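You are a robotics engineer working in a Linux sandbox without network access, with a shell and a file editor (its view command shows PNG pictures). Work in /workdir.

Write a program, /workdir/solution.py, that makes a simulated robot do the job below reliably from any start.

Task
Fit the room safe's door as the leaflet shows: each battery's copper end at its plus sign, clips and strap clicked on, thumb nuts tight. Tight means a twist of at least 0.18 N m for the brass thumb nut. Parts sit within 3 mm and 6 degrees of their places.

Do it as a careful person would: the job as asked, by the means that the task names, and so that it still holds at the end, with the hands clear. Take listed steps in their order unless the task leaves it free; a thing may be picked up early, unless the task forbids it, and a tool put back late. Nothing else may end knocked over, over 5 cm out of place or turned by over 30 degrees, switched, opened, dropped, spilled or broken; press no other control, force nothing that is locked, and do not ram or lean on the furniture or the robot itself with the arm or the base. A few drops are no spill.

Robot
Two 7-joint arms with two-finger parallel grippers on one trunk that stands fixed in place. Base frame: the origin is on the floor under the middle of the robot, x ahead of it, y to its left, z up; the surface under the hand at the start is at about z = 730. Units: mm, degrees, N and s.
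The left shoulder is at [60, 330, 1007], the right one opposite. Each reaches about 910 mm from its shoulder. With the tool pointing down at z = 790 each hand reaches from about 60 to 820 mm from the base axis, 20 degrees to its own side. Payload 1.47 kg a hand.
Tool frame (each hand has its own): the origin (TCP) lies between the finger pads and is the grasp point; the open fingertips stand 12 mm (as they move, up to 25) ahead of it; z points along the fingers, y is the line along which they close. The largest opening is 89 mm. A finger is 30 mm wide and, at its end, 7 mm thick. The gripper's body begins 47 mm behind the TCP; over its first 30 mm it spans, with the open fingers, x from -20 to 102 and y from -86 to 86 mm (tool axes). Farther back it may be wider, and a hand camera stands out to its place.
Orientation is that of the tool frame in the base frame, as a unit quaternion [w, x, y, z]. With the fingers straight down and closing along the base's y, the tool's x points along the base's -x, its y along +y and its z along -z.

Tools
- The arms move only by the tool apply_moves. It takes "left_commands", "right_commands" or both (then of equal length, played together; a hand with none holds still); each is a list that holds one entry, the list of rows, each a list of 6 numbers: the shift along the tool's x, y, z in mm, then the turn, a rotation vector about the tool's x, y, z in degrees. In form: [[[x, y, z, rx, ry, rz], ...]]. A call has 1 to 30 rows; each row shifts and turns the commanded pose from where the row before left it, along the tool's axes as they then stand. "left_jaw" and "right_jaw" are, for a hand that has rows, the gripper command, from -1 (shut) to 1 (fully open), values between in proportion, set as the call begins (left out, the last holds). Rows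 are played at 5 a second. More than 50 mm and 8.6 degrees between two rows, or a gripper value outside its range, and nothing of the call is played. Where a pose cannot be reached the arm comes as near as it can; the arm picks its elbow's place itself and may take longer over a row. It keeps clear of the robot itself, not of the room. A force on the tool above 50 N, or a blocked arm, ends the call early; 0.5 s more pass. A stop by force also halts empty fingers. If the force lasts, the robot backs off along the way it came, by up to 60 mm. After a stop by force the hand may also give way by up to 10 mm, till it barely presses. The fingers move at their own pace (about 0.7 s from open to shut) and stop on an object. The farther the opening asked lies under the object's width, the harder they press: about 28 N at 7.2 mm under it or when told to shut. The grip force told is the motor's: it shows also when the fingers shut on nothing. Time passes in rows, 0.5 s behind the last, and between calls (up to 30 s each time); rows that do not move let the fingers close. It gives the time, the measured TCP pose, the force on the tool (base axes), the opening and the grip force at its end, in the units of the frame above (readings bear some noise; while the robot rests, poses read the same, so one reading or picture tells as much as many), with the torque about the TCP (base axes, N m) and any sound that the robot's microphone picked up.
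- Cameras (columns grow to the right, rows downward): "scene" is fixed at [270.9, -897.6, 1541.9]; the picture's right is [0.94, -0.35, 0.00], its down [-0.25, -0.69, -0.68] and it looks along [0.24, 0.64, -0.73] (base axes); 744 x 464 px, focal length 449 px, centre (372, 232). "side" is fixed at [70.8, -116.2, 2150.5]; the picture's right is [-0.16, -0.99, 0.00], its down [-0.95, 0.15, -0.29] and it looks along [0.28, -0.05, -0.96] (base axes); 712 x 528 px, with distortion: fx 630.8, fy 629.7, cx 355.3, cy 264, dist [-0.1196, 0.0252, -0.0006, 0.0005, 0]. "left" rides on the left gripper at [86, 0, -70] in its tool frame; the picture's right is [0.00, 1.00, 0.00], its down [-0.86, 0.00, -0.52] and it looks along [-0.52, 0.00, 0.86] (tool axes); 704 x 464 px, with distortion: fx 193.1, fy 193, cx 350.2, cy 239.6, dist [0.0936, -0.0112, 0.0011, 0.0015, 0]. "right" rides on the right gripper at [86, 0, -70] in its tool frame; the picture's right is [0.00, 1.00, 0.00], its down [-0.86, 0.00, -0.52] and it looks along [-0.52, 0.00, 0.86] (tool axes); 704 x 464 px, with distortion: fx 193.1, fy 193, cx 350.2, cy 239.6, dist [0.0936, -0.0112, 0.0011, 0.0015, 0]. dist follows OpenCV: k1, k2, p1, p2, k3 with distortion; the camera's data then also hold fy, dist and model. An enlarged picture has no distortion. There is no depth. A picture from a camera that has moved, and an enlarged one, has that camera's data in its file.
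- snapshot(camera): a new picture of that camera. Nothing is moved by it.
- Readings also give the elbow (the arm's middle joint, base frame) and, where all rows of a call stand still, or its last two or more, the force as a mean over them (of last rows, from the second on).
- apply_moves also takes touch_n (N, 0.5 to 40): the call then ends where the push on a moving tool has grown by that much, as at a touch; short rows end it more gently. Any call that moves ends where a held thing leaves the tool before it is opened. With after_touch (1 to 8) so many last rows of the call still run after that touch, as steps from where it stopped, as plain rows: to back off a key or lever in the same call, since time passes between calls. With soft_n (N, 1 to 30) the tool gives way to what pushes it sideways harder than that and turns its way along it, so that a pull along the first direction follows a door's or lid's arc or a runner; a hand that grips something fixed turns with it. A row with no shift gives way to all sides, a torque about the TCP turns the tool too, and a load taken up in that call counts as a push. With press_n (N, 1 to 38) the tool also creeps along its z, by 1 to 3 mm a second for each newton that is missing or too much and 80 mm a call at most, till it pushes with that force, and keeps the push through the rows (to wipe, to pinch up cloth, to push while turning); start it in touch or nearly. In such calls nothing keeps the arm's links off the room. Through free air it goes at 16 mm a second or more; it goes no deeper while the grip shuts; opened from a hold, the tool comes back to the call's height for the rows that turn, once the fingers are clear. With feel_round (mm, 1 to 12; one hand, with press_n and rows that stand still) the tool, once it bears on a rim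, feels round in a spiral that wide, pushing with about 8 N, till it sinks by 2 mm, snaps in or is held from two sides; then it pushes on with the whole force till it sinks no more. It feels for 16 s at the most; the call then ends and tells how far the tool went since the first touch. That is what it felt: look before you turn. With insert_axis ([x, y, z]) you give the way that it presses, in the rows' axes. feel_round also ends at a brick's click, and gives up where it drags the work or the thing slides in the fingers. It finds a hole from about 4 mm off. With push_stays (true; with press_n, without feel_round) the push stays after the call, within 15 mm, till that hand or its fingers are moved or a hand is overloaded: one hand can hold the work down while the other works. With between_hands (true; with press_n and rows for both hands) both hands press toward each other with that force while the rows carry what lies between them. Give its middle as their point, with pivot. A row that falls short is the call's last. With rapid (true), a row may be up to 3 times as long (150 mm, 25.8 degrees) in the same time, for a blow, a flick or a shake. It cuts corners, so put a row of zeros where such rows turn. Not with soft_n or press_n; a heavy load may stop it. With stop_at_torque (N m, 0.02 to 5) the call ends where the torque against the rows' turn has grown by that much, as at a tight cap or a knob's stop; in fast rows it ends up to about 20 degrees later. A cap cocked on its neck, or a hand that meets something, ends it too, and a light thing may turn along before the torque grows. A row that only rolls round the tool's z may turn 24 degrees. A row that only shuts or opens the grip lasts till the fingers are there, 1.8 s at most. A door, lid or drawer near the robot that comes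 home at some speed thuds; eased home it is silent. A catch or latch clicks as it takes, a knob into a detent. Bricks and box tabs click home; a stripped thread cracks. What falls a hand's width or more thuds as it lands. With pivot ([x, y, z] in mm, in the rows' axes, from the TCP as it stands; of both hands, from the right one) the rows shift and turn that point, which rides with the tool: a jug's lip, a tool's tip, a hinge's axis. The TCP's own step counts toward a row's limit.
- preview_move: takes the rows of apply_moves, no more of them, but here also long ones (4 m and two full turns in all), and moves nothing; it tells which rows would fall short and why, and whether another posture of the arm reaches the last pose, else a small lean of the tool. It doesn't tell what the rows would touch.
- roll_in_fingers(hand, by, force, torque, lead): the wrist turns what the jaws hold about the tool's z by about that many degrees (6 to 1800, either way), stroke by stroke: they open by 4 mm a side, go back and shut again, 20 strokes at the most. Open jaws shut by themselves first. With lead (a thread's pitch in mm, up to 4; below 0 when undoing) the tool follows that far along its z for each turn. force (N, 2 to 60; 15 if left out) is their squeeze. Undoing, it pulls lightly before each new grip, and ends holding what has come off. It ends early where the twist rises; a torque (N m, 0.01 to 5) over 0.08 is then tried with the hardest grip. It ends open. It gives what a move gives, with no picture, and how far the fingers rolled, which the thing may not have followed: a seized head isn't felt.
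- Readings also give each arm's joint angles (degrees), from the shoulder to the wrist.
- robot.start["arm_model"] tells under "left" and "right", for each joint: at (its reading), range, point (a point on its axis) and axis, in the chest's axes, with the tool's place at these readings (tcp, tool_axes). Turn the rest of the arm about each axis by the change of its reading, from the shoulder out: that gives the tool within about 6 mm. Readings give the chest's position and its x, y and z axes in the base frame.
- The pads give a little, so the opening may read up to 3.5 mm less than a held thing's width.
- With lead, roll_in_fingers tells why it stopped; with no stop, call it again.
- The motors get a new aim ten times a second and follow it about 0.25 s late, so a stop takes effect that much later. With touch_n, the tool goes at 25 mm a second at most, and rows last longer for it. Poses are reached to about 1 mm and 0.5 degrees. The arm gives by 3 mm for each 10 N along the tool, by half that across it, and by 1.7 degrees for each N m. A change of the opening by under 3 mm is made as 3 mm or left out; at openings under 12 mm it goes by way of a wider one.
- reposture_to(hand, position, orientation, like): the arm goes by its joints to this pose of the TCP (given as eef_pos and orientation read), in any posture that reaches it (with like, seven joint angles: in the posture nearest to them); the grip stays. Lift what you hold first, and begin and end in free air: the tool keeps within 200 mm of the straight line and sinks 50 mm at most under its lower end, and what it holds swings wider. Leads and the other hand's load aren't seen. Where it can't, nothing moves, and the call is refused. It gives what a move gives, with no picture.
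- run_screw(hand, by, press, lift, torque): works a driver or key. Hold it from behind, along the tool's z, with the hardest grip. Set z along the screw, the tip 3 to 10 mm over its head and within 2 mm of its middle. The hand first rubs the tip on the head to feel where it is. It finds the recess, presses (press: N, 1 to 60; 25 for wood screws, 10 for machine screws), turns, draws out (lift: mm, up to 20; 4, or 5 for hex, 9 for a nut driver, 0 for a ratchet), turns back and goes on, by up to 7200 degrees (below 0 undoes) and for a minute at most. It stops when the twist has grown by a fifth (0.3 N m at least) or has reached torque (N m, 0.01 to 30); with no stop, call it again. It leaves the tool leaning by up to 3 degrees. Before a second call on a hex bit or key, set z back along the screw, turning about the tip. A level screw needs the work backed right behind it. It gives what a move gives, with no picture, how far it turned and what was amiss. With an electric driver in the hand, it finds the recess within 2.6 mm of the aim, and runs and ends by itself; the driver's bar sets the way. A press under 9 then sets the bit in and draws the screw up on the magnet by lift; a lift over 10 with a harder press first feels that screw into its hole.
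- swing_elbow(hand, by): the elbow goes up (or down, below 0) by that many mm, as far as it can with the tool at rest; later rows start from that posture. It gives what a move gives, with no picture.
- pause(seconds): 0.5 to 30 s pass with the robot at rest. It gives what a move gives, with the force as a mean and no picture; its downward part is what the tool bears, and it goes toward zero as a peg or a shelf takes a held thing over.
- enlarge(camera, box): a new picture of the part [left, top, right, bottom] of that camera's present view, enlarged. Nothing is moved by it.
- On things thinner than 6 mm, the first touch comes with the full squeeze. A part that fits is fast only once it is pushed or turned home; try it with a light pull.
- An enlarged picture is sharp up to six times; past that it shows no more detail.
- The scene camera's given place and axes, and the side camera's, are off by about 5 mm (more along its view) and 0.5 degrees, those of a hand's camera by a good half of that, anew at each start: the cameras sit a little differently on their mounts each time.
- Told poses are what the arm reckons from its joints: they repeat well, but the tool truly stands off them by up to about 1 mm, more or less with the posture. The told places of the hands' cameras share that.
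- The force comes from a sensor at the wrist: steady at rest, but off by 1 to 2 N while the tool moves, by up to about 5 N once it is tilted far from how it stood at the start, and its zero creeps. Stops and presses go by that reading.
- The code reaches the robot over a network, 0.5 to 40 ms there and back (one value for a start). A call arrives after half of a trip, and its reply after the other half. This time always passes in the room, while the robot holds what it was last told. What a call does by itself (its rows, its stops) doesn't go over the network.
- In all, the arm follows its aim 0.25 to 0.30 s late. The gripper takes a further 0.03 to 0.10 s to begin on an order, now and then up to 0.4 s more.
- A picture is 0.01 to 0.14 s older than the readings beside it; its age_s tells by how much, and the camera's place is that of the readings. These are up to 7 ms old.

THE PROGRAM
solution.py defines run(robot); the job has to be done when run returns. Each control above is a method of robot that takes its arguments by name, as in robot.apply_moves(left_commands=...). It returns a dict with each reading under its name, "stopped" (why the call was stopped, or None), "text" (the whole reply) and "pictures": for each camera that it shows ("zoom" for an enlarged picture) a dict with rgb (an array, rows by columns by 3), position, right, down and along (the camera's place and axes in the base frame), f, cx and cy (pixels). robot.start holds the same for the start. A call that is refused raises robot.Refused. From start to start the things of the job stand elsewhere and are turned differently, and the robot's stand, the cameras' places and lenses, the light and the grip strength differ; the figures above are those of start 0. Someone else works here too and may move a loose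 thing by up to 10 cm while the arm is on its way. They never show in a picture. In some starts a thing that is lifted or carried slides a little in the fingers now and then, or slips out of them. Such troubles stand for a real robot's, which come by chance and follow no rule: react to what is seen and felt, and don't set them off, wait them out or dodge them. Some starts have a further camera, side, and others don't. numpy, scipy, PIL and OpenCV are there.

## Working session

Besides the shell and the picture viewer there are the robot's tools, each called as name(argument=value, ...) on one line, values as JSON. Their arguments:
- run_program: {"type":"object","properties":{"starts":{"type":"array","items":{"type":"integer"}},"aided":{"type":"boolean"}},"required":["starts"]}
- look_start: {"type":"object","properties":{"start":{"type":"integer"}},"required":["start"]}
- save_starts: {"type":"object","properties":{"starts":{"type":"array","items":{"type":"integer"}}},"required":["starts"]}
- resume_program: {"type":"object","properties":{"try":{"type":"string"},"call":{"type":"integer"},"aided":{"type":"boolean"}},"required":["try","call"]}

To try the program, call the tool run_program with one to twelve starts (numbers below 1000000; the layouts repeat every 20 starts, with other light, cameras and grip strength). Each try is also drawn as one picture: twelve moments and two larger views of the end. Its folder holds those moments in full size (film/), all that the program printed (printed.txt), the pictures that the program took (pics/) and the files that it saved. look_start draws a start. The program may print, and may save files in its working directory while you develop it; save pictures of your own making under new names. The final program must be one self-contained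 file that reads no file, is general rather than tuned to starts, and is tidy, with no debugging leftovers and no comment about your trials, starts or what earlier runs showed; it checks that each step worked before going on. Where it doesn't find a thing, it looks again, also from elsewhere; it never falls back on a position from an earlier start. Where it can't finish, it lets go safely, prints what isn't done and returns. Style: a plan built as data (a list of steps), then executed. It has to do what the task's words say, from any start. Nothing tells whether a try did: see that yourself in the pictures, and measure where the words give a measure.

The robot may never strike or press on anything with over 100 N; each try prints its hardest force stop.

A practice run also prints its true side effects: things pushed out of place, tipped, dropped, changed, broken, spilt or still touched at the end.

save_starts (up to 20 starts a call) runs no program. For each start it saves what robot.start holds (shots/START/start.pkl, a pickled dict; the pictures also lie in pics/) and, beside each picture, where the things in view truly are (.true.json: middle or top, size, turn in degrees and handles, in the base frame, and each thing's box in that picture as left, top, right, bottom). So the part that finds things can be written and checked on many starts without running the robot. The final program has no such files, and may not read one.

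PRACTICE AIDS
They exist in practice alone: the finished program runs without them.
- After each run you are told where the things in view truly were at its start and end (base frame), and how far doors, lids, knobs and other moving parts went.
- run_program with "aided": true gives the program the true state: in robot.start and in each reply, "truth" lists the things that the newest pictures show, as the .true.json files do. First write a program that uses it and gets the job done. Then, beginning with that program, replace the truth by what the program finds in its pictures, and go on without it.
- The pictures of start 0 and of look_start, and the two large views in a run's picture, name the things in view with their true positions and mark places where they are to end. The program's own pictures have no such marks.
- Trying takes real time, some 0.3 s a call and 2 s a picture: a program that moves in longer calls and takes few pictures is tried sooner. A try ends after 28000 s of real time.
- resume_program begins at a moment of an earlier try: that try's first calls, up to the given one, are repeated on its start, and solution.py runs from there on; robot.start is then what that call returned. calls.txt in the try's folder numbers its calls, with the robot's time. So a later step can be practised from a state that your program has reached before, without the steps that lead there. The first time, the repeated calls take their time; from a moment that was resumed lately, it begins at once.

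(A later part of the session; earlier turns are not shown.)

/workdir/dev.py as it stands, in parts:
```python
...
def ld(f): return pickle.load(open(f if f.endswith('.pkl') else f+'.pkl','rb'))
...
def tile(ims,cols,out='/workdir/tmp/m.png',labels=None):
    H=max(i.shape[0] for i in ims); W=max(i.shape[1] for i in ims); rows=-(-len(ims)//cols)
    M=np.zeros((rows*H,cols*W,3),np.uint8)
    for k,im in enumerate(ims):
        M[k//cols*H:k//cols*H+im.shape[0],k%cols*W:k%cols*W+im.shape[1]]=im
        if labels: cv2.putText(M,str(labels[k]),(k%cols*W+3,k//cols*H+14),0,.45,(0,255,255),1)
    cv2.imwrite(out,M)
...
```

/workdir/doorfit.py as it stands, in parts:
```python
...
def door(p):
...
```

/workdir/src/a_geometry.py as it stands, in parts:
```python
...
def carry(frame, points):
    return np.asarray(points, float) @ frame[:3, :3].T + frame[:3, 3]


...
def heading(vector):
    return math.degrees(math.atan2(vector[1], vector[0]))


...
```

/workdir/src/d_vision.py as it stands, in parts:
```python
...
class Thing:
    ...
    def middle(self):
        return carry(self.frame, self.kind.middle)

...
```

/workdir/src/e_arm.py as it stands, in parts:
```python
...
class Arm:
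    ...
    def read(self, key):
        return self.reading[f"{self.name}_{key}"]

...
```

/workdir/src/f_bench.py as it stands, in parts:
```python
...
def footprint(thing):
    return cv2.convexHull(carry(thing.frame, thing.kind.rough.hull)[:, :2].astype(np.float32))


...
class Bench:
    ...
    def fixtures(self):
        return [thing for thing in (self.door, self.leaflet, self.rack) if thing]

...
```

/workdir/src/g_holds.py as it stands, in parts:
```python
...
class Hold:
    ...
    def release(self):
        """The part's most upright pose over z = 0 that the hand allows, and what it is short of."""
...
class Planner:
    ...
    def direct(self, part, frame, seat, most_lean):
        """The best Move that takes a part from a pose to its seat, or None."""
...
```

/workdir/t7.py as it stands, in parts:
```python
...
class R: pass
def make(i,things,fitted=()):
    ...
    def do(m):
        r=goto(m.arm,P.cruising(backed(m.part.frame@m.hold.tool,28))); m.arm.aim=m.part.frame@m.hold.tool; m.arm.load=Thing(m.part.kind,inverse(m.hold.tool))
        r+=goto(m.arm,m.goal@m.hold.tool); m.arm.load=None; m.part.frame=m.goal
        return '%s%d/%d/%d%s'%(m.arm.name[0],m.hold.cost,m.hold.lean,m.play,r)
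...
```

```bash
cd /workdir && cat src/h_look.py src/i_work.py
```

```text
# ---------------------------------------------------------------- looking

# Where the cameras look over the table from: arm, the camera's place, yaw and pitch.
SURVEYS = (
    ((0, (570, 150, 1190), 0, 19), (0, (450, 150, 1190), 0, 0), (1, (570, -600, 1190), 0, 19),
     (1, (450, -600, 1190), 0, 0), (1, (450, -230, 1190), 0, 0), (1, (570, -230, 1190), 0, 19)),
    ((0, (360, 230, 1170), 30, 0), (0, (620, 200, 1170), 0, 8), (0, (520, 20, 1170), -30, 0),
     (1, (370, -130, 1170), 30, 0), (1, (500, -400, 1170), 0, 0), (1, (640, -520, 1170), 0, 12),
     (1, (400, -720, 1170), -40, 0)))
SLOTS = (33, 11, -11, -33)


def outline_of(kind, frame):
    return carry(frame, kind.rough.hull[::5])


class Lookout:
    """Takes the pictures that keep the bench up to date."""

    def __init__(self, bench, planner):
        self.bench, self.planner = bench, planner

    def survey(self, views, fallen=False):
        """Look over the whole table."""
        bench, pictures = self.bench, []
        for side, eye, yaw, pitch in views:
            arm = self.planner.arms[side]
            self.planner.travel(arm, lens_pose(eye, yaw, pitch), width=89)
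            if not arm.calibrated:
                arm.calibrate()
                arm.set_width(89)
            pictures.append(arm.look())
        bench.find_fixtures(pictures)
        bench.review(pictures)
        bench.find_parts(pictures, fallen)
        note("survey", [(t.kind.name, t.middle[:2].round(), round(t.score, 2)) for t in bench.fixtures() + bench.loose])  #dev

    def pictures_of(self, point, radius, count):
        """Pictures of all that is within a radius of a point, each from another direction."""
        sights, hand = [], None
        rim = point + np.array([bearing(angle) for angle in range(0, 360, 45)]) * radius
        for arm, tool in self.planner.views(point, max(190, 1.9 * radius)):
            sight = unit(point - carry(tool, CAMERA_IN_TOOL[:3, 3]))
            if hand in (None, arm) and all(sight @ other < 0.85 for other in sights):
                self.planner.travel(arm, tool, width=89)
                hand, sights = arm, sights + [sight]
                yield arm.look_at(rim, 0)
                if len(sights) == count:
                    return
        if not sights:
            raise Trouble("there is no place to look from")

    def search(self, kind, point, radius):
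        """Look for a part within a radius of a point, however it may lie."""
        point = np.array([*point[:2], TABLE + 12])
        pictures = list(self.pictures_of(point, radius + kind.size, 2))
        record("search", pictures, kind, pose(point), radius)  #dev
        self.bench.review(pictures)
        return self.bench.identify(kind, pictures, point, radius)

    def find(self, kind, point):
        """Find a part that isn't known to lie anywhere: near a point first, then all over."""
        bench = self.bench

        def guesses():
            guess = point is not None and self.search(kind, point, 115)
            if guess:
                yield guess.middle
            for views in SURVEYS:
                self.survey(views, fallen=True)
                for thing in [thing for thing in bench.loose if thing.kind is kind]:
                    bench.loose.remove(thing)
                    yield thing.middle
                for x in (-75, 75):
                    guess = self.search(kind, carry(bench.door.frame, (x, 0, 0)), 100)
                    if guess:
                        yield guess.middle

        for place in guesses():
            part = self.search(kind, place, 20)
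            if part:
                bench.loose.append(part)
                return part
        raise Lost(f"no {kind.name} is to be found")

    def see_door(self, picture, shift=2.0, others=()):
        """Fit the door to a near picture, most exactly where the camera looks."""
        bench = self.bench
        middle = picture.on_table(np.array(picture.rgb.shape[1::-1]) / 2)
        others = [*bench.solids(bench.door), *others]
        frame, score = fit(DOOR.shape, bench.door.frame, [picture], (shift, shift, 1.5, 0.3, 0.3, shift / 4),
                           others, pose(middle))
        note("  door", round(score, 2), (inverse(bench.door.frame) @ frame)[:3, 3], turn_of(inverse(bench.door.frame) @ frame), frame[2, 3].round(2))  #dev
        record("door", [picture], DOOR, frame)  #dev
        if score < 0.35:
            raise DoorMoved("the door isn't where it was")
        bench.move_door(turned_about(middle, righting(frame[:3, 2]), frame))

    def read_plus_signs(self):
        """For each battery slot, the yaw in the door's frame that points to its yellow plus."""
        yellow = Counter()
        for picture in self.pictures_of(carry(self.bench.door.frame, (-100, 0, 8)), 65, 3):
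            self.see_door(picture, 7)
            for slot, side in product(SLOTS, (1, -1)):
                patch = [(-110 + side * x, slot + y, 7.4)
                         for x in np.arange(13, 20, 0.4) for y in np.arange(-2.6, 2.7, 0.4)]
                colours = np.log(sample(picture.rgb, picture.project(carry(self.bench.door.frame, patch))) + 8.0)
                yellow[slot] += side * np.percentile(colours[:, 0] - colours[:, 2], 90)
            note("  plus", dict(yellow))  #dev
            if all(abs(yellow[slot]) > 0.3 for slot in SLOTS):
                return {slot: 0 if yellow[slot] > 0 else 180 for slot in SLOTS}
        raise Trouble("the plus signs can't be read")

    def see_part(self, arm, part):
        """Look from near at a part that is about to be taken, and note exactly where it lies."""
        kind, others = part.kind, self.bench.near(part.middle, 120, part)
        picture = arm.look_at(outline_of(kind, part.frame), 22)
        spin = 7 if kind.period > 90 or part.tilt > 10 else 0
        leeway = (3, 3, 1.5, 3, 3, spin) if part.perched else (7, 7, 0.8, 0.3, 0.3, spin)
        start = part.frame  #dev
        part.frame, part.score = fit(kind.rough, part.frame, [picture], leeway, others, pose(part.middle))
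        if kind.rough is not kind.shape:
            part.frame, part.score = fit(kind.shape, part.frame, [picture],
                                         (1, 1, 0.8, 0.3, 0.3, kind.period / 2), others)
        note("  see", kind.name, round(part.score, 2), (inverse(start) @ part.frame)[:3, 3], turn_of(inverse(start) @ part.frame))  #dev
        record("see", [picture], kind, part.frame)  #dev
        if part.score < 0.42:
            raise Trouble(f"the {kind.name} isn't where it was")

    def see_grip(self, arm, part):
        """Note how a part sits in the fingers that have just closed on it."""
        kind = part.kind
        picture = arm.look_at(outline_of(kind, part.frame), 8)
        pads = flat(*carry(picture.tool, (0, 0, fingertip(arm.grip))), heading(picture.tool[:3, 1]) + 90)
        tilting = 6 if part.perched or part.tilt > 10 else 0.5
        frame, score = fit(kind.shape, part.frame, [picture], (2, 3, 0.8, tilting, tilting, min(4, kind.period)),
                           self.bench.near(part.middle, 100), pads)
        arm.load = Thing(kind, inverse(picture.tool) @ frame, score)
        note("  held", round(score, 2), "moved", (inverse(pads) @ frame)[:3, 3] - (inverse(pads) @ part.frame)[:3, 3], turn_of(inverse(part.frame) @ frame))  #dev
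        record("held", [picture], kind, frame)  #dev

    def see_load(self, arm, margin):
        """Note how the load sits in the fingers now; gives the picture."""
        load = arm.load
        picture = arm.look_at(outline_of(load.kind, arm.measured() @ load.frame), margin)
        frame = picture.tool @ load.frame
        pads = picture.tool @ pose((0, 0, fingertip(arm.grip) - 4))
        steady = fit(load.kind.shape, frame, [picture], (0.5, 0.5, 0.5, 0.5, 0.5, 0.7), pivot=pads)
        slid = fit(load.kind.shape, frame, [picture], (7, 1, 7, 2, 14, 3), pivot=pads)
        seen, load.score = slid if slid[1] > steady[1] + 0.05 else steady
        load.frame = inverse(picture.tool) @ seen
        note("  load", round(steady[1], 2), round(slid[1], 2), (inverse(frame) @ seen)[:3, 3], turn_of(inverse(frame) @ seen), arm.read("width"))  #dev
        record("load", [picture], load.kind, seen)  #dev
        return picture

    def is_seated(self, picture, kind, seat):
        """Whether a picture shows a part in its seat, which is given in the door's frame."""
        bench = self.bench
        self.see_door(picture, 3, [(kind.rough, bench.door.frame @ seat)])
        seat = bench.door.frame @ seat
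        frame, score = fit(kind.shape, seat, [picture], (2, 2, 3, 3, 3, min(5, kind.period / 2)), bench.solids())
        off = inverse(seat) @ frame
        note("  seated", round(score, 2), off[:3, 3], turn_of(off))  #dev
        record("seated", [picture], kind, frame)  #dev
        return score > 0.4 and in_place(kind, off)


def in_place(kind, off):
    """Whether a part that is so far off its seat is near enough."""
    spin = wrap(heading(off[:3, 0]), kind.period) if kind.period > 90 else 0
    return np.linalg.norm(carry(off, kind.middle) - kind.middle) < 2.7 and math.hypot(slant(off[:3, 2]), spin) < 5.5


# ---------------------------------------------------------------- the work

@dataclass(frozen=True)
class Step:
    """One part to fit."""
    name: str
    kind: Kind
    seat: tuple  # x, y, z and yaw in the door's frame. With no yaw, the plus sign tells it.
    lead: float  # So far over its seat the part may first meet something.
    finish: str = "rest"
    stand: float = 0.0  # So far over its seat it stands when it is to be finished.


PLAN = [
    Step("first locking bar", BAR, (113.5, 48, 9, 0), 18.5),
    Step("second locking bar", BAR, (113.5, -48, 9, 0), 18.5),
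    Step("first clip", CLIP, (123, 48, 17.8, 0), 10, "click"),
    Step("second clip", CLIP, (123, -48, 17.8, 0), 10, "click"),
    Step("yoke", YOKE, (71.6, 0, 27, 0), 12.5),
    Step("key barrel", BARREL, (-52, 72, 5, 0), 9),
    Step("motor", MOTOR, (-8.8, 34, 5, 0), 5),
    Step("small gear", SMALL_GEAR, (20, -33, 7, 6), 18),
    Step("large gear", LARGE_GEAR, (20, 4, 7.6, 0), 17.5),
    Step("circuit board", BOARD, (-34, -50, 11, 0), 7),
    *(Step(f"battery {n}", BATTERY, (-110, slot, 7.4, None), 9.5, "drop", 4.4)
      for n, slot in enumerate(SLOTS, 1)),
    Step("battery strap", STRAP, (-110, 0, 13.6, 0), 9, "click", 1.0),
    Step("gear bridge", BRIDGE, (20, 0, 27, 0), 13.5),
    Step("first thumb nut", NUT, (20, 72, 31, 0), 9.5, "screw", 6.4),
    Step("second thumb nut", NUT, (20, -72, 31, 0), 9.5, "screw", 6.4),
]
LEAN_TO_FINISH = {"rest": 40, "drop": 30, "click": 20, "screw": 0}
TIGHT = 0.3  # N m
ATTEMPTS = 7


class Fitter:
    """Carries out a plan, with whichever hand suits each part."""

    def __init__(self, robot, plan):
        self.plan = plan
        self.arms = [Arm(robot, "left"), Arm(robot, "right")]
        self.bench = Bench(Counter(step.kind for step in plan))
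        self.planner = Planner(self.bench, self.arms)
        self.lookout = Lookout(self.bench, self.planner)
        self.plus = None
        self.last_seen = None  # Where the part in work was when its exact pose was lost.
        self.finished = set()  # Steps whose part was let go in its seat.
        self.door_known = False

    def seat_of(self, step):
        """A step's seat in the door's frame."""
        x, y, z, yaw = step.seat
        return flat(x, y, z, self.plus[y] if yaw is None else yaw)

    # Taking and leaving

    def take(self, move):
        arm, part, hold = move.arm, move.part, move.hold
        self.bench.loose.remove(part)
        self.last_seen = part.middle
        hover = self.planner.cruising(backed(part.frame @ hold.tool, 28))
        self.planner.travel(arm, hover, width=hold.width + move.play)
        arm.lift_elbow()
        self.lookout.see_part(arm, part)
        tool = part.frame @ hold.tool
        arm.go(backed(tool, 28))
        if arm.move(tool, step=5, touch_n=6) and np.linalg.norm(arm.aim[:3, 3] - tool[:3, 3]) > 2:
            raise Trouble(f"the fingers met something on their way to the {part.kind.name}")
        arm.grip = hold.width
        arm.set_width(hold.width - 10)
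        note("  grip", hold.width, move.play, arm.read("width"), arm.read("grip_force"), arm.read("contact_force"), arm.read("joint angles"))  #dev
        if not arm.holding or arm.read("width") > hold.width + 2.5:
            raise Trouble(f"the fingers didn't close on the {part.kind.name}")
        self.lookout.see_grip(arm, part)

    def lift(self, arm):
        """Lift the load gently out of what it may be caught in; tells whether it came free."""
        return not arm.move(raised(arm.aim, 20), step=3, touch_n=12)

    def let_go(self, arm, play):
        """Open the fingers by play and draw them clear."""
        arm.load, self.last_seen = None, carry(arm.measured(), (0, 0, 20))
        arm.set_width(max(arm.read("width"), arm.grip) + play)
        self.draw_back(arm)

    def draw_back(self, arm):
        back = backed(arm.aim, 28)
        arm.go(back, self.planner.cruising(back), step=20)

    def set_down(self, arm, frame):
        """Leave the load on the table at a pose; tells whether the place was free."""
        kind, tool = arm.load.kind, frame @ inverse(arm.load.frame)
        rests = slant(frame[:3, 2]) < 1 and lowest(kind.rough, frame) < TABLE + 0.5
        self.planner.travel(arm, raised(tool, 32))
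        if not arm.move(raised(tool, 6), step=5, touch_n=5):
            arm.move(raised(tool, -3 * rests), step=1.5, touch_n=3)
        if not arm.holding:
            raise Trouble(f"the {kind.name} has slipped out")
        if arm.aim[2, 3] > tool[2, 3] + 4:
            return False
        self.let_go(arm, 8)
        if rests:
            self.bench.loose.append(Thing(kind, frame))
            self.last_seen = None
        return True

    def free_hand(self, arm):
        """After a trouble: set down what the hand still holds, and get it clear."""
        if arm.load and arm.holding and (arm.aim[2, 3] > TABLE + 110 or self.lift(arm)):
            kind = arm.load.kind
            arm.go(self.planner.cruising(arm.aim, arm.load))
            self.lookout.see_load(arm, 15)
            hold = Hold(kind, inverse(arm.load.frame), arm.grip, 0, False)
            part = Thing(kind, arm.aim @ arm.load.frame)
            for frame in islice(self.planner.places(arm, part, hold.release[0], hold.tool, arm.grip), 0, 12, 3):
                if self.set_down(arm, frame):
                    return
            raise Trouble(f"there is no place for the {kind.name}")
        if arm.load or lowest(fingers(20), arm.aim) < TABLE + CRUISE - 10:
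            self.let_go(arm, 6 * (arm.read("width") < arm.grip + 3))

    # Fitting

    def line_up(self, arm, step, seat):
        """Bring the load exactly over a seat, given in the door's frame, by pictures of both."""
        def over(height):
            return raised(self.bench.door.frame @ seat, height) @ inverse(arm.load.frame)

        self.planner.travel(arm, self.planner.cruising(over(step.lead + 10), arm.load))
        for looks in range(4):
            picture = self.lookout.see_load(arm, 25)
            if arm.load.score < 0.35:
                raise Trouble(f"the {step.kind.name} has slipped in the fingers")
            self.lookout.see_door(picture, 2 if looks else 4, [(step.kind.rough, picture.tool @ arm.load.frame)])
            self.check_hold(arm, step, over(step.stand))
            goal = over(step.lead + 4)
            miss = np.abs(outline_of(step.kind, goal @ arm.load.frame)
                          - outline_of(step.kind, picture.tool @ arm.load.frame)).max()
            note("  line", round(miss, 2))  #dev
            arm.go(goal, step=25)
            if looks and miss < 2:
                return
        raise Trouble(f"the {step.kind.name} won't line up")

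    def check_hold(self, arm, step, tool):
        """Make sure that the load, as it now sits in the fingers, can still be fitted."""
        x, y, _ = carry(arm.load.frame, step.kind.middle)
        if (step.finish == "screw" and (math.hypot(x, y) > 2 or slant(-tool[:3, 2]) > 2.5)
                or not self.planner.has_room(arm, tool, arm.grip, RELEASE - 1, -1.0)):
            raise Trouble(f"the {step.kind.name} has slid too far in the fingers")

    def lower(self, arm, step, seat):
        """Lower the load into its seat, feeling for it if it meets a rim; tells whether it is in."""
        tool = raised(self.bench.door.frame @ seat, step.stand) @ inverse(arm.load.frame)
        arm.heard = ""
        arm.move(raised(tool, 0 if step.finish == "drop" else -4), step=2, touch_n=6)
        note("  down", arm.measured()[:3, 3] - tool[:3, 3], arm.read("contact_force"), arm.heard)  #dev
        if arm.holding and arm.measured()[2, 3] > tool[2, 3] + 1.8:
            arm.feel_round(3, 10)
            note("  felt", arm.measured()[:3, 3] - tool[:3, 3], arm.read("contact_force"), [l for l in arm.reading["text"].splitlines() if not l.startswith(("left_", "right_", "chest"))])  #dev
        if not arm.holding:
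            raise Trouble(f"the {step.kind.name} has slipped out")
        return arm.measured()[2, 3] < tool[2, 3] + 2.6

    def click(self, arm, step):
        """Push harder and harder till the part snaps on; then try it with a light pull."""
        bottom = raised(arm.aim, -14)
        for force in (12, 15, 18, 21, 24, 28):
            if "snap" not in arm.heard:
                arm.move(bottom, step=1, touch_n=force)
                note("  push", force, arm.measured()[:3, 3] - bottom[:3, 3] - (0, 0, 14), arm.read("contact_force"), arm.heard)  #dev
        here = arm.aim  #dev
        fast = arm.move(raised(arm.aim, 5), step=0.5, touch_n=3.5)
        note("  pull", fast, arm.measured()[:3, 3] - here[:3, 3], arm.read("contact_force"), arm.heard)  #dev
        if not (fast and arm.holding):
            raise Trouble(f"the {step.kind.name} didn't click on")

    def screw(self, arm, step):
        """Run a nut down its stud till the twist has risen to tight."""
        arm.load, wrist, stopped = None, arm.read("joint angles")[6], None
        for _ in range(5):
            if not stopped:
                stopped = arm.call("roll_in_fingers", hand=arm.name, by=1800, force=15, torque=TIGHT, lead=1.0)
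                note("  roll", stopped, arm.reading.get("fingers rolled"), arm.read("eef_pos"), arm.read("joint angles"), arm.heard)  #dev
        arm.roll(wrist - arm.read("joint angles")[6])
        if "torque" not in (stopped or ""):
            raise Trouble(f"the {step.kind.name} didn't get tight ({stopped or 'it goes on turning'})")

    def insert(self, move, step):
        """Take a part to its seat, fasten it and let it go."""
        arm, door = move.arm, self.bench.door
        seat = inverse(door.frame) @ raised(move.goal, -step.stand)
        begun = move.part.perched and apart(move.part.frame, move.goal) < 2.5 and move.part.tilt < 6
        self.take(move)
        if begun:
            seat = min(alike(step.kind, seat), key=lambda frame: np.linalg.norm(door.frame @ frame - move.part.frame))
        elif move.part.perched and not self.lift(arm):
            raise Trouble(f"the {step.kind.name} is caught")
        if not (begun and self.lower(arm, step, seat)):
            for _ in range(3):
                self.line_up(arm, step, seat)
                if self.lower(arm, step, seat):
                    break
                if not self.lift(arm):
                    raise Trouble(f"the {step.kind.name} is caught")
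            else:
                raise Trouble(f"the {step.kind.name} doesn't go in")
        if step.finish in ("click", "screw"):
            getattr(self, step.finish)(arm, step)
        self.finished.add(step)
        self.let_go(arm, 0 if step.finish == "screw" else RELEASE - 1)
        picture = arm.look_at(outline_of(step.kind, door.frame @ seat), 25)
        if not self.lookout.is_seated(picture, step.kind, seat):
            raise Trouble(f"the {step.kind.name} doesn't look seated")
        self.tick_off(step)

    def tick_off(self, step):
        self.bench.fitted[step] = Thing(step.kind, self.bench.door.frame @ self.seat_of(step))
        self.last_seen = None

    # Keeping track

    def find_door(self):
        """Look over the table till the door and the leaflet are found, and read the plus signs."""
        bench = self.bench
        for views in SURVEYS:
            self.lookout.survey(views)
            if bench.door and bench.leaflet and (self.plus or not bench.lacking()):
                break
        if not (bench.door and bench.leaflet):
            raise Lost("the door and the leaflet aren't both to be found")
        self.plus = self.plus or self.lookout.read_plus_signs()
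        self.door_known = True

    def looks_seated(self, step):
        seat = self.seat_of(step)
        middle = carry(self.bench.door.frame @ seat, step.kind.middle)
        return any(self.lookout.is_seated(picture, step.kind, seat)
                   for picture in self.lookout.pictures_of(middle, step.kind.size + 25, 2))

    def carry_out(self, step):
        """Get a step done, from whatever state an earlier attempt has left."""
        bench = self.bench
        for arm in self.arms:
            self.free_hand(arm)
        if not self.door_known:
            self.find_door()
        if step in self.finished and self.looks_seated(step):
            return self.tick_off(step)
        self.finished.discard(step)
        for _ in range(5):
            parts = [part for part in bench.loose if part.kind is step.kind]
            if self.last_seen is not None or not parts:
                parts, self.last_seen = [self.lookout.find(step.kind, self.last_seen)], None
            seat = raised(bench.door.frame @ self.seat_of(step), step.stand)
            parts.sort(key=lambda part: (not part.perched, apart(part.frame, seat)))
            lean = LEAN_TO_FINISH[step.finish]
            move = next(filter(None, (self.planner.direct(part, part.frame, seat, lean) for part in parts)), None)
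            if move:
                note(" direct", move.arm.name, move.hold.width, round(move.hold.lean), move.play, round(move.cost, 1))  #dev
                return self.insert(move, step)
            move = next(filter(None, (self.planner.ferry(part, seat, lean) for part in parts)), None)
            if not move:
                self.last_seen = parts[0].middle
                bench.loose.remove(parts[0])
                raise Trouble(f"there is no way to take the {step.kind.name}")
            note(" ferry", move.arm.name, move.hold.width, round(move.hold.lean), move.play, round(move.cost, 1), move.goal[:3, 3], slant(move.goal[:3, 2]))  #dev
            self.ferry(move)
        raise Trouble(f"the {step.kind.name} won't come to lie so that it can be fitted")

    def ferry(self, move):
        """Take a part and set it down where, or how, it is better to take."""
        arm = move.arm
        self.take(move)
        if move.part.perched and not self.lift(arm):
            raise Trouble(f"the {move.part.kind.name} is caught")
        self.planner.travel(arm, self.planner.cruising(move.goal @ inverse(arm.load.frame), arm.load))
        self.lookout.see_load(arm, 15)
        if not self.set_down(arm, move.goal):
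            raise Trouble(f"something lies where the {move.part.kind.name} was to go")

    def work(self):
        """Do the steps in their order; returns those that aren't done."""
        for arm in self.arms:
            arm.go(raised(arm.aim, max(0.0, arm.berth[2, 3] - arm.aim[2, 3])))
            arm.reposture(arm.berth)
        troubles = Counter()
        while (left := [step for step in self.plan if step not in self.bench.fitted]) and troubles[left[0]] < ATTEMPTS:
            try:
                note("STEP", left[0].name, max(arm.reading["time"] for arm in self.arms))  #dev
                self.carry_out(left[0])
            except Trouble as trouble:
                print(f"{left[0].name}: {trouble}")
                troubles[left[0]] += ATTEMPTS // 2 + 1 if isinstance(trouble, Lost) else 1
                self.door_known &= not isinstance(trouble, DoorMoved)
        return left

    def withdraw(self):
        for arm in self.arms:
            try:
                self.free_hand(arm)
                self.planner.park(arm)
            except Trouble as trouble:
                print(f"The {arm.name} hand isn't parked: {trouble}")


def run(robot):
    fitter = Fitter(robot, PLAN)
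    left = fitter.work()
    fitter.withdraw()
    print("Not done: " + ", ".join(step.name for step in left) if left else "The safe's door is fitted.")
```

```bash
cd /workdir && cat t7.py dev.py x_dev.py build.py t3.py truth.py; nproc; free -g
```

```text
from dev import *
import time
class R: pass
def make(i,things,fitted=()):
    r=R(); r.start=ld(f'shots/{i%20}/start.pkl'); f=Fitter(r,PLAN); B=f.bench
    for n,F in things:
        t=Thing(KN[n],F)
        if n=='door': B.door=t
        elif n=='leaflet': B.leaflet=t
        else:
            if n=='battery rack': B.rack=t
            else: B.loose.append(t)
            B.ground=cv2.convexHull(np.vstack([B.ground,footprint(t)]))
    for n,F in fitted:
        s=[s for s in PLAN if s.name==n][0]; B.fitted[s]=Thing(s.kind,F)
    f.plus={33:0,11:180,-11:0,-33:180}; return f
if __name__=='__main__':
  Bs=ld('tmp/benches.pkl')
  for i in map(int,sys.argv[1:]) if sys.argv[1:] else range(20):
    f=make(i,Bs[i]); B=f.bench; P=f.planner; out=[]; t0=time.time()
    for a in f.arms: a.aim=a.berth
    def goto(a,T):
        try: w=P.route(a,T); a.aim=T; return '' if len(w)<=3 else '~'
        except Trouble: a.aim=T; return '!ROUTE'
    def do(m):
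        r=goto(m.arm,P.cruising(backed(m.part.frame@m.hold.tool,28))); m.arm.aim=m.part.frame@m.hold.tool; m.arm.load=Thing(m.part.kind,inverse(m.hold.tool))
        r+=goto(m.arm,m.goal@m.hold.tool); m.arm.load=None; m.part.frame=m.goal
        return '%s%d/%d/%d%s'%(m.arm.name[0],m.hold.cost,m.hold.lean,m.play,r)
    for s in PLAN:
        seat=raised(B.door.frame@f.seat_of(s),s.stand); parts=sorted((p for p in B.loose if p.kind is s.kind),key=lambda p:apart(p.frame,seat)); txt=s.kind.name.split()[-1]+':'; lean=LEAN_TO_FINISH[s.finish]; t=time.time()
        m=next(filter(None,(P.direct(p,p.frame,seat,lean) for p in parts)),None)
        if not m:
            m=next(filter(None,(P.ferry(p,seat,lean) for p in parts)),None)
            if not m: out.append(txt+'NOFERRY'); B.loose.remove(parts[0]); continue
            txt+='['+do(m)+']'; m=P.direct(m.part,m.part.frame,seat,lean)
        txt+=do(m)
        if s.finish=='screw' and not all(P.clears_leaflet(seat@flat(0,0,0,a)@m.hold.tool,40,8) for a in range(0,360,15)): txt+='!SWEEP'
        if time.time()-t>4: txt+='(%.0fs)'%(time.time()-t)
        out.append(txt); B.loose.remove(m.part); m.part.frame=raised(m.goal,-s.stand); B.fitted[s]=m.part
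    print(i,'%.0fs'%(time.time()-t0),' '.join(out),flush=True)
import glob,pickle,sys,os
_src=open('/workdir/src/head.py').read()+''.join(open(f).read() for f in sorted(glob.glob('/workdir/src/[a-z]_*.py')))
exec(compile(_src,'/workdir/solution.py','exec'))
np.set_printoptions(precision=2,suppress=True,linewidth=170)
def ld(f): return pickle.load(open(f if f.endswith('.pkl') else f+'.pkl','rb'))
def ortho(pic,frame,xr,yr,z,s=4,grid=10):
    xs=np.arange(xr[0],xr[1],1/s); ys=np.arange(yr[1],yr[0],-1/s)
    X,Y=np.meshgrid(xs,ys); P=carry(frame,np.dstack([X,Y,X*0+z]))
    im=sample(pic.rgb,pic.project(P))[:,:,::-1].copy()
    im=(255*(im/255.)**0.7).astype(np.uint8); o=im.copy()
    for x in range(-(-xr[0]//grid)*grid,xr[1],grid):
        u=int((x-xr[0])*s); cv2.line(o,(u,0),(u,im.shape[0]),(0,255,255) if x%50 else (0,0,255),1)
    for y in range(-(-yr[0]//grid)*grid,yr[1],grid):
        v=int((yr[1]-y)*s); cv2.line(o,(0,v),(im.shape[1],v),(0,255,255) if y%50 else (0,0,255),1)
    im=cv2.addWeighted(im,.75,o,.25,0)
    for x in range(-(-xr[0]//grid)*grid,xr[1],grid): cv2.putText(im,str(x),(int((x-xr[0])*s)-8,10),0,.33,(255,255,255),1)
    for y in range(-(-yr[0]//grid)*grid,yr[1],grid): cv2.putText(im,str(y),(0,int((yr[1]-y)*s)+3),0,.33,(255,255,255),1)
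    return im
def overlay(pic,items,k=1,gamma=.7,im=None):
    if im is None: im=cv2.resize((255*(pic.rgb[:,:,::-1]/255.)**gamma).astype(np.uint8),None,fx=k,fy=k,interpolation=cv2.INTER_CUBIC)
    for i,it in enumerate(items):
        P,T,W=pic.contour(it[0],it[1],it[2] if len(it)>2 else ())
        for u,v in (pic.project(P)+.5)*k-.5: cv2.circle(im,(int(u*16),int(v*16)),12,[(0,0,255),(255,0,255),(0,255,0),(255,255,0)][i%4],-1,cv2.LINE_AA,4)
    return im
def tile(ims,cols,out='/workdir/tmp/m.png',labels=None):
    H=max(i.shape[0] for i in ims); W=max(i.shape[1] for i in ims); rows=-(-len(ims)//cols)
    M=np.zeros((rows*H,cols*W,3),np.uint8)
    for k,im in enumerate(ims):
        M[k//cols*H:k//cols*H+im.shape[0],k%cols*W:k%cols*W+im.shape[1]]=im
        if labels: cv2.putText(M,str(labels[k]),(k%cols*W+3,k//cols*H+14),0,.45,(0,255,255),1)
    cv2.imwrite(out,M)
KN={k.name:k for k in list(globals().values()) if isinstance(k,Kind)}
def getpic(run,n,screens=True):
    d=ld(f'{run}/p{n}.pkl'); d['rgb']=cv2.imdecode(d['jpg'],-1)
    if d.get('bgr'): d['rgb']=d['rgb'][:,:,::-1].copy()
    p=Picture(d,d['mount'],[fingers(round(d['width']))] if screens else []); p.w=d['width']; p.n=n; return p
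def show(run,sel,cols=2,k=1,raw=False):
    L=ld(f'{run}/log.pkl'); ims=[]; lab=[]
    for i in sel:
        e=L[i]; p=getpic(run,e['n']); im=overlay(p,[] if raw else [(KN[e['kind']].shape,e['frame'])]); ims.append(cv2.resize(im,None,fx=k,fy=k,interpolation=cv2.INTER_AREA)); lab.append(f"{i} {e['tag']} {e['kind']} p{e['n']}")
    tile(ims,cols,labels=lab)
def note(*w): print(*w)
def record(*a): pass
import pickle, traceback, time
LOG=[]; NPIC=[0]
np.set_printoptions(precision=2,suppress=True,linewidth=200,legacy='1.25')
def note(*w): print(*w)
def record(tag,pictures,kind,frame,radius=0):
    B=FITTER[0].bench
    LOG.append(dict(tag=tag,n=pictures[0].n,ns=[p.n for p in pictures],kind=kind.name,frame=frame.copy(),radius=radius,things=[(t.kind.name,t.frame.copy()) for t in B.fixtures()+B.loose],fitted=[(s.name,t.frame.copy()) for s,t in B.fitted.items()]))
    pickle.dump(LOG,open('log.pkl','wb'))
def look(self,box=Arm.CLEAR_VIEW):
    data=self.robot.enlarge(camera=self.name, box=[int(side) for side in box])["pictures"]["zoom"]
    p=Picture(data, self.mount, [fingers(round(self.read("width")))]); NPIC[0]+=1; p.n=NPIC[0]; p.w=self.read('width')
    d={k:v for k,v in data.items() if k!='rgb'}; d.update(mount=self.mount,width=p.w,hand=self.name,aim=self.aim,jpg=cv2.imencode('.png',data['rgb'])[1]); pickle.dump(d,open(f'p{p.n}.pkl','wb'))
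    print('  [p%d]'%p.n,end='')
    return p
Arm.look=look
FITTER=[]
_init=Fitter.__init__
def init(self,*a): _init(self,*a); FITTER[:]=[self]
Fitter.__init__=init
_run=run
def run(robot):
    try: _run(robot)
    except Exception: print(traceback.format_exc())
    print('\n'*1500)
import glob,sys
final='--final' in sys.argv
s=open('/workdir/src/head.py').read()+''.join(open(f).read() for f in sorted(glob.glob('/workdir/src/[a-z]_*.py')))
if final: s=''.join(l for l in s.splitlines(True) if not l.rstrip().endswith('#dev'))
for f in sys.argv[1:]:
    if f!='--final': s+='\n\n'+open(f).read()
open('/workdir/solution.py','w').write(s)
from dev import *
import time,truth
WANT=Counter({BAR:2,CLIP:2,YOKE:1,BARREL:1,MOTOR:1,SMALL_GEAR:1,LARGE_GEAR:1,BOARD:1,BATTERY:4,STRAP:1,BRIDGE:1,NUT:2})
NAME={'guide clip':'clip','worm motor':'motor','double-a battery':'battery'}
OLD=(0,5,7,11,13,14,15,17)
def survey_pics(i):
    if i in OLD:
        FM=ld('tmp/fing.pkl')[1]; N=CAMERA_IN_TOOL; n=OLD.index(i)
        D=ld(f'runs/008_start{i}/data.pkl'); M={h:inverse(N)@inverse(FM[2*n+k])@N for k,h in enumerate(('right','left'))}
        return [Picture(d,M[d['hand']],[fingers(round(d['width']))]) for k,d in D.items() if k[0]=='s']
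    return [getpic(f'runs/013_start{i}',n) for n in range(1,7)]
if __name__=='__main__':
  Bs=ld('tmp/benches.pkl')
  for i in map(int,sys.argv[1:]) if sys.argv[1:] else range(20):
    P=survey_pics(i)
    t=time.time(); B=Bench(WANT); B.find_fixtures(P); t1=time.time(); B.find_parts(P)
    err=[]
    for tr in truth.things(i):
        c=[th for th in B.loose if th.kind.name==NAME.get(tr['name'],tr['name'])]
        if c:
            th=min(c,key=lambda th:np.hypot(*(th.frame[:2,3]-tr['centre'][:2]))); err.append(np.hypot(*(th.frame[:2,3]-tr['centre'][:2])))
            if th.kind.period>90 and abs(wrap(turn_of(th.frame)[2]-tr['yaw'],th.kind.period))>3: print('yaw',tr['name'],turn_of(th.frame),tr['yaw'])
    print(i,'%.1f %.1f'%(t1-t,time.time()-t1),'door %.2f leaf %.2f rack %.2f'%(B.door.score,B.leaflet.score,B.rack.score if B.rack else 0),[k.name for k in B.lacking()],'err',np.sort(err)[-3:],'low',[(t.kind.name,round(t.score,2)) for t in sorted(B.loose,key=lambda t:t.score)[:3]],flush=True)
    Bs[i]=[(t.kind.name,t.frame) for t in B.fixtures()+B.loose]
  pickle.dump(Bs,open('tmp/benches.pkl','wb'))
import json,glob
def things(i):
    out={}
    for c in ['scene','right','left','side']:
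        try: t=json.load(open(f'/workdir/shots/{i}/pics/000_{c}.true.json'))['things']
        except FileNotFoundError: continue
        for x in t: out[(x['name'],tuple(x['centre']))]=x
    return list(out.values())
2
               total        used        free      shared  buff/cache   available
Mem:               3           0           3           0           0           3
Swap:              0           0           0
```

```bash
cd /workdir && export OMP_NUM_THREADS=1 OPENBLAS_NUM_THREADS=1 && (timeout 500 python t7.py 0 1 2 3 4 5 6 7 8 9 > tmp/t7a.txt 2>&1 & timeout 500 python t7.py 10 11 12 13 14 15 16 17 18 19 > tmp/t7b.txt 2>&1; wait); cat tmp/t7a.txt tmp/t7b.txt
```

```text
0 11s bar:r0/0/14 bar:r0/0/14 clip:r0/0/14 clip:r0/0/14 yoke:r10/10/14~ barrel:r0/0/14 motor:r0/0/14 gear:r0/0/14 gear:r0/0/14 board:r4/0/14 battery:[r0/0/9]r0/0/14 battery:r0/0/14 battery:[l9/0/9]r0/0/14(6s) battery:[l0/0/14]r0/0/14 strap:[l0/0/14]r0/0/14 bridge:r0/0/14 nut:r0/0/14 nut:r0/0/14~
1 1s bar:r0/0/14 bar:r0/0/14 clip:r0/0/14 clip:r0/0/14 yoke:r0/0/14 barrel:r0/0/14 motor:l0/0/14 gear:l0/0/14 gear:r0/0/14 board:l0/0/14 battery:r0/0/14 battery:r0/0/14 battery:l0/0/14 battery:l4/0/5~ strap:r0/0/14 bridge:r0/0/14 nut:r0/0/14 nut:r0/0/14
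2 1s bar:r0/0/14 bar:r0/0/14 clip:r0/0/14 clip:r0/0/14 yoke:r0/0/14~ barrel:r0/0/14 motor:r0/0/9 gear:r0/0/14 gear:r0/0/14 board:l0/0/14 battery:r0/0/14 battery:l0/0/14 battery:l0/0/9 battery:r0/0/14 strap:l0/0/14 bridge:r0/0/14 nut:r0/0/14 nut:r0/0/14
3 1s bar:r0/0/14 bar:r0/0/14 clip:r0/0/14 clip:r0/0/14 yoke:r0/0/14 barrel:r0/0/14 motor:r0/0/14 gear:r0/0/14 gear:r0/0/14 board:l0/0/14 battery:r0/0/14 battery:l0/0/9 battery:r0/0/9 battery:l0/0/14~ strap:l0/0/14 bridge:r0/0/14 nut:r0/0/14 nut:r0/0/14
4 1s bar:r0/0/14 bar:r0/0/14 clip:r0/0/14 clip:r0/0/14 yoke:r0/0/14 barrel:r0/0/14 motor:l0/0/14 gear:r0/0/14 gear:r0/0/14 board:l0/0/14 battery:l0/0/14 battery:l0/0/14 battery:r0/0/9 battery:[l0/10/14~]r0/0/14 strap:l0/0/14 bridge:r0/0/14 nut:r0/0/14~ nut:r0/0/14~
5 1s bar:r0/0/14 bar:r0/0/14~ clip:r0/0/14 clip:r0/0/14 yoke:r0/0/14 barrel:r0/0/14 motor:r0/0/14 gear:r10/19/5~ gear:r0/0/14 board:r0/0/14 battery:r0/0/14 battery:r0/0/14 battery:r0/0/9 battery:r0/0/14 strap:r4/19/14 bridge:r0/0/14 nut:r0/0/14 nut:r0/0/14
6 1s bar:r0/19/14 bar:r0/0/14 clip:r0/0/14 clip:r0/0/14 yoke:r0/0/14 barrel:r0/0/14 motor:r0/0/14 gear:r0/0/14 gear:r0/0/14 board:r0/0/14 battery:r0/0/14 battery:r0/0/14 battery:r4/0/14 battery:l0/0/14 strap:l0/0/14 bridge:r0/0/14 nut:r0/0/14 nut:r0/0/14
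7 3s bar:r0/0/14 bar:r0/0/14 clip:r0/0/14 clip:r0/0/14~ yoke:r3/10/14 barrel:r0/0/14 motor:r4/10/14~ gear:r0/0/14 gear:r0/0/14 board:r0/0/14 battery:r0/0/14 battery:r0/0/9 battery:r0/0/14 battery:NOFERRY strap:r0/0/14 bridge:r0/0/14 nut:r0/0/14 nut:[r3/10/14~]r0/0/14~
Traceback (most recent call last):
  File "/workdir/t7.py", line 36, in <module>
    txt+=do(m)
         ~~^^^
  File "/workdir/t7.py", line 26, in do
    r=goto(m.arm,P.cruising(backed(m.part.frame@m.hold.tool,28))); m.arm.aim=m.part.frame@m.hold.tool; m.arm.load=Thing(m.part.kind,inverse(m.hold.tool))
           ^^^^^
AttributeError: 'NoneType' object has no attribute 'arm'
10 3s bar:r0/0/14 bar:r0/0/14 clip:r0/0/14 clip:r0/0/14 yoke:r0/0/14 barrel:r0/0/14 motor:r0/0/14 gear:r0/0/14 gear:r0/0/14 board:r0/0/14 battery:r0/0/9 battery:r0/0/14 battery:l0/0/9 battery:l0/0/14 strap:l4/10/14~ bridge:r0/0/14~ nut:r0/0/14 nut:r0/0/14
Traceback (most recent call last):
  File "/workdir/t7.py", line 36, in <module>
    txt+=do(m)
         ~~^^^
  File "/workdir/t7.py", line 26, in do
    r=goto(m.arm,P.cruising(backed(m.part.frame@m.hold.tool,28))); m.arm.aim=m.part.frame@m.hold.tool; m.arm.load=Thing(m.part.kind,inverse(m.hold.tool))
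           ^^^^^
AttributeError: 'NoneType' object has no attribute 'arm'
```

```bash
cd /workdir && export OMP_NUM_THREADS=1 OPENBLAS_NUM_THREADS=1 && python - <<'E'
s=open('t7.py').read()
s=s.replace("""            txt+='['+do(m)+']'; m=P.direct(m.part,m.part.frame,seat,lean)
""","""            txt+='['+do(m)+'%s]'%(' SHORT%.0f'%m.hold.release[1] if m.hold.release[1] else ''); p=m.part; m=P.direct(m.part,m.part.frame,seat,lean)
            if not m: out.append(txt+'NODIRECT'); B.loose.remove(p); continue
""")
s=s.replace("out.append(txt+'NOFERRY')","out.append(txt+'NOFERRY%s'%parts[0].middle[:2].round())")
open('t7.py','w').write(s)
E
(timeout 500 python t7.py 7 8 9 12 13 14 > tmp/t7a.txt 2>&1 & timeout 500 python t7.py 11 15 16 17 18 19 > tmp/t7b.txt 2>&1; wait); cat tmp/t7a.txt tmp/t7b.txt
```

```text
7 4s bar:r0/0/14 bar:r0/0/14 clip:r0/0/14 clip:r0/0/14~ yoke:r3/10/14 barrel:r0/0/14 motor:r4/10/14~ gear:r0/0/14 gear:r0/0/14 board:r0/0/14 battery:r0/0/14 battery:r0/0/9 battery:r0/0/14 battery:NOFERRY[ 593. -102.] strap:r0/0/14 bridge:r0/0/14 nut:r0/0/14 nut:[r3/10/14~]r0/0/14~
8 334s bar:r0/0/14 bar:r0/0/14 clip:r0/0/14 clip:r0/0/14 yoke:r0/0/14 barrel:l0/0/14 motor:r0/0/14 gear:r0/0/14 gear:r0/0/14 board:r0/0/14 battery:l4/0/14 battery:[r10/10/14 SHORT1]NODIRECT battery:r9/10/14 battery:r0/0/9 strap:l0/10/14 bridge:r0/0/14 nut:r0/0/14 nut:r0/0/14
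9 1s bar:r0/0/9 bar:r0/0/14 clip:r0/0/14 clip:r0/0/14 yoke:r0/0/14 barrel:r0/0/14 motor:r0/0/14 gear:l0/0/14 gear:r0/0/14 board:l0/0/14 battery:r0/0/14 battery:r0/0/14 battery:l0/0/14 battery:l0/0/14 strap:l0/0/14 bridge:r4/0/14~~ nut:r0/0/14 nut:r0/0/14
12 6s bar:r0/0/14 bar:r0/0/14 clip:r0/0/14 clip:r0/0/14 yoke:r0/0/14 barrel:r0/0/14 motor:r0/0/14 gear:r0/0/14 gear:r0/0/14 board:l0/0/14 battery:r0/0/14 battery:l0/0/9 battery:r0/0/9 battery:[r6/0/14]r0/0/14 strap:l0/0/14 bridge:r0/0/14 nut:r0/0/14 nut:r0/0/14
13 2s bar:r0/0/14 bar:r0/0/14 clip:r0/0/14 clip:r0/0/14 yoke:r0/0/14 barrel:r0/0/14 motor:r0/0/14 gear:r0/0/14 gear:r0/0/14 board:r0/0/14 battery:r0/0/14 battery:r0/0/14 battery:[l13/29/14]r0/0/14 battery:[l0/0/14]r0/0/14 strap:l4/19/14 bridge:r0/0/14 nut:r0/0/14 nut:r0/0/14~
14 2s bar:r0/0/14 bar:r0/0/14 clip:r0/0/14 clip:r0/0/14 yoke:r0/0/14 barrel:r0/0/14 motor:r0/0/14 gear:r0/0/14 gear:r0/0/14 board:l0/0/14 battery:l0/0/14 battery:r0/0/9 battery:r0/0/9 battery:[r6/0/14]l0/0/14 strap:r0/0/14 bridge:r0/0/14 nut:r0/0/14 nut:[r7/10/14~]r0/0/14
11 12s bar:r0/0/14 bar:r0/0/14 clip:r0/0/14 clip:r0/0/14 yoke:r0/0/14 barrel:r0/0/14 motor:r0/0/14 gear:r0/0/14 gear:r0/0/14 board:r4/0/14 battery:r0/0/14 battery:l0/0/9 battery:r0/0/9 battery:r0/0/14 strap:l0/0/14 bridge:r0/0/14 nut:r0/0/14 nut:[r0/10/14~ SHORT2]NODIRECT
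15 1s bar:r0/0/14 bar:r0/0/14 clip:r0/0/14 clip:r0/0/14 yoke:r0/0/14 barrel:r0/0/14 motor:r0/0/14 gear:r0/0/14 gear:r0/0/14 board:l0/10/14 battery:r0/0/14 battery:r0/0/14 battery:r0/0/14 battery:[r9/10/14]r0/0/14 strap:l0/0/14 bridge:r0/0/14 nut:r0/0/14 nut:r0/0/14
16 1s bar:r0/0/14 bar:r4/0/14 clip:r0/0/14 clip:r0/0/14 yoke:r0/0/14 barrel:l0/0/14~ motor:r0/0/14 gear:l0/0/14 gear:r0/0/14 board:l0/0/14 battery:r0/0/9 battery:l4/0/14 battery:r0/0/14 battery:l0/0/14~ strap:l0/0/14 bridge:r0/0/14 nut:r0/0/14 nut:r0/0/14~
17 2s bar:r0/0/14 bar:r0/0/14 clip:r0/0/14 clip:r6/0/14 yoke:r0/0/14 barrel:r0/0/14 motor:l7/19/14 gear:r0/0/14 gear:r0/0/14 board:r0/0/14 battery:r0/0/14 battery:r0/0/14 battery:r0/0/14 battery:[r12/0/14~]r0/0/14 strap:r0/0/14 bridge:r0/0/14 nut:r0/0/14 nut:r0/0/14
18 5s bar:r0/0/9 bar:r0/0/14 clip:r0/0/14 clip:r0/0/14 yoke:r0/0/14 barrel:r0/0/14 motor:r0/0/14 gear:l0/0/14 gear:r0/0/14 board:l0/0/14 battery:l0/0/9 battery:l0/0/14 battery:l0/0/14 battery:[l13/29/14]l0/0/14 strap:l0/0/14 bridge:r0/0/14 nut:r0/0/14~ nut:r0/0/14
19 4s bar:r0/10/14 bar:r0/0/14 clip:r0/0/14 clip:r0/0/14 yoke:r0/0/14 barrel:r0/0/14 motor:r0/0/14 gear:r0/0/14 gear:l13/10/5 board:r0/0/14 battery:r0/0/9 battery:l0/0/14 battery:r0/0/14 battery:r0/0/14 strap:r0/0/14 bridge:r0/0/14 nut:r0/0/14 nut:r0/0/14
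```

```bash
cd /workdir && export OMP_NUM_THREADS=1 OPENBLAS_NUM_THREADS=1 && cat > t.py <<'E'
from t7 import *
Bs=ld('tmp/benches.pkl')
def plot(f,extra=()):
    B=f.bench; im=np.full((700,1300,3),255,np.uint8)
    def px(p): return np.c_[(500-p[:,1])*0.9,(950-p[:,0])*0.9].astype(np.int32)
    for t in B.fixtures()+B.loose+list(B.fitted.values()):
        o=footprint(t)[:,0]; cv2.polylines(im,[px(o)],True,(0,0,0)); cv2.putText(im,t.kind.name.split()[-1][:4],tuple(px(t.middle[None])[0].tolist()),0,.35,(200,0,0))
    F=B.door.frame; cv2.arrowedLine(im,tuple(px(F[None,:3,3])[0].tolist()),tuple(px(carry(F,[(100,0,0)]))[0].tolist()),(0,0,255))
    cv2.polylines(im,[px(B.ground[:,0])],True,(0,200,0))
    return im
if __name__=='__main__':
  ims=[]
  for i in (7,8,11,0):
    f=make(i,Bs[i]); ims.append(cv2.resize(plot(f),None,fx=.7,fy=.7,interpolation=cv2.INTER_AREA)); print(i,f.bench.door.frame[:3,3],heading(f.bench.door.frame[:3,0]))
  tile(ims,2,labels=[7,8,11,0])
E
python t.py
```

```text
7 [ 438.37 -293.91  729.93] 88.59473795483173
8 [ 396.28 -333.84  730.04] 14.97414987114915
11 [ 350.06 -362.87  730.  ] -96.63882243772996
0 [ 600.91 -195.06  729.91] 94.69036987954065
```

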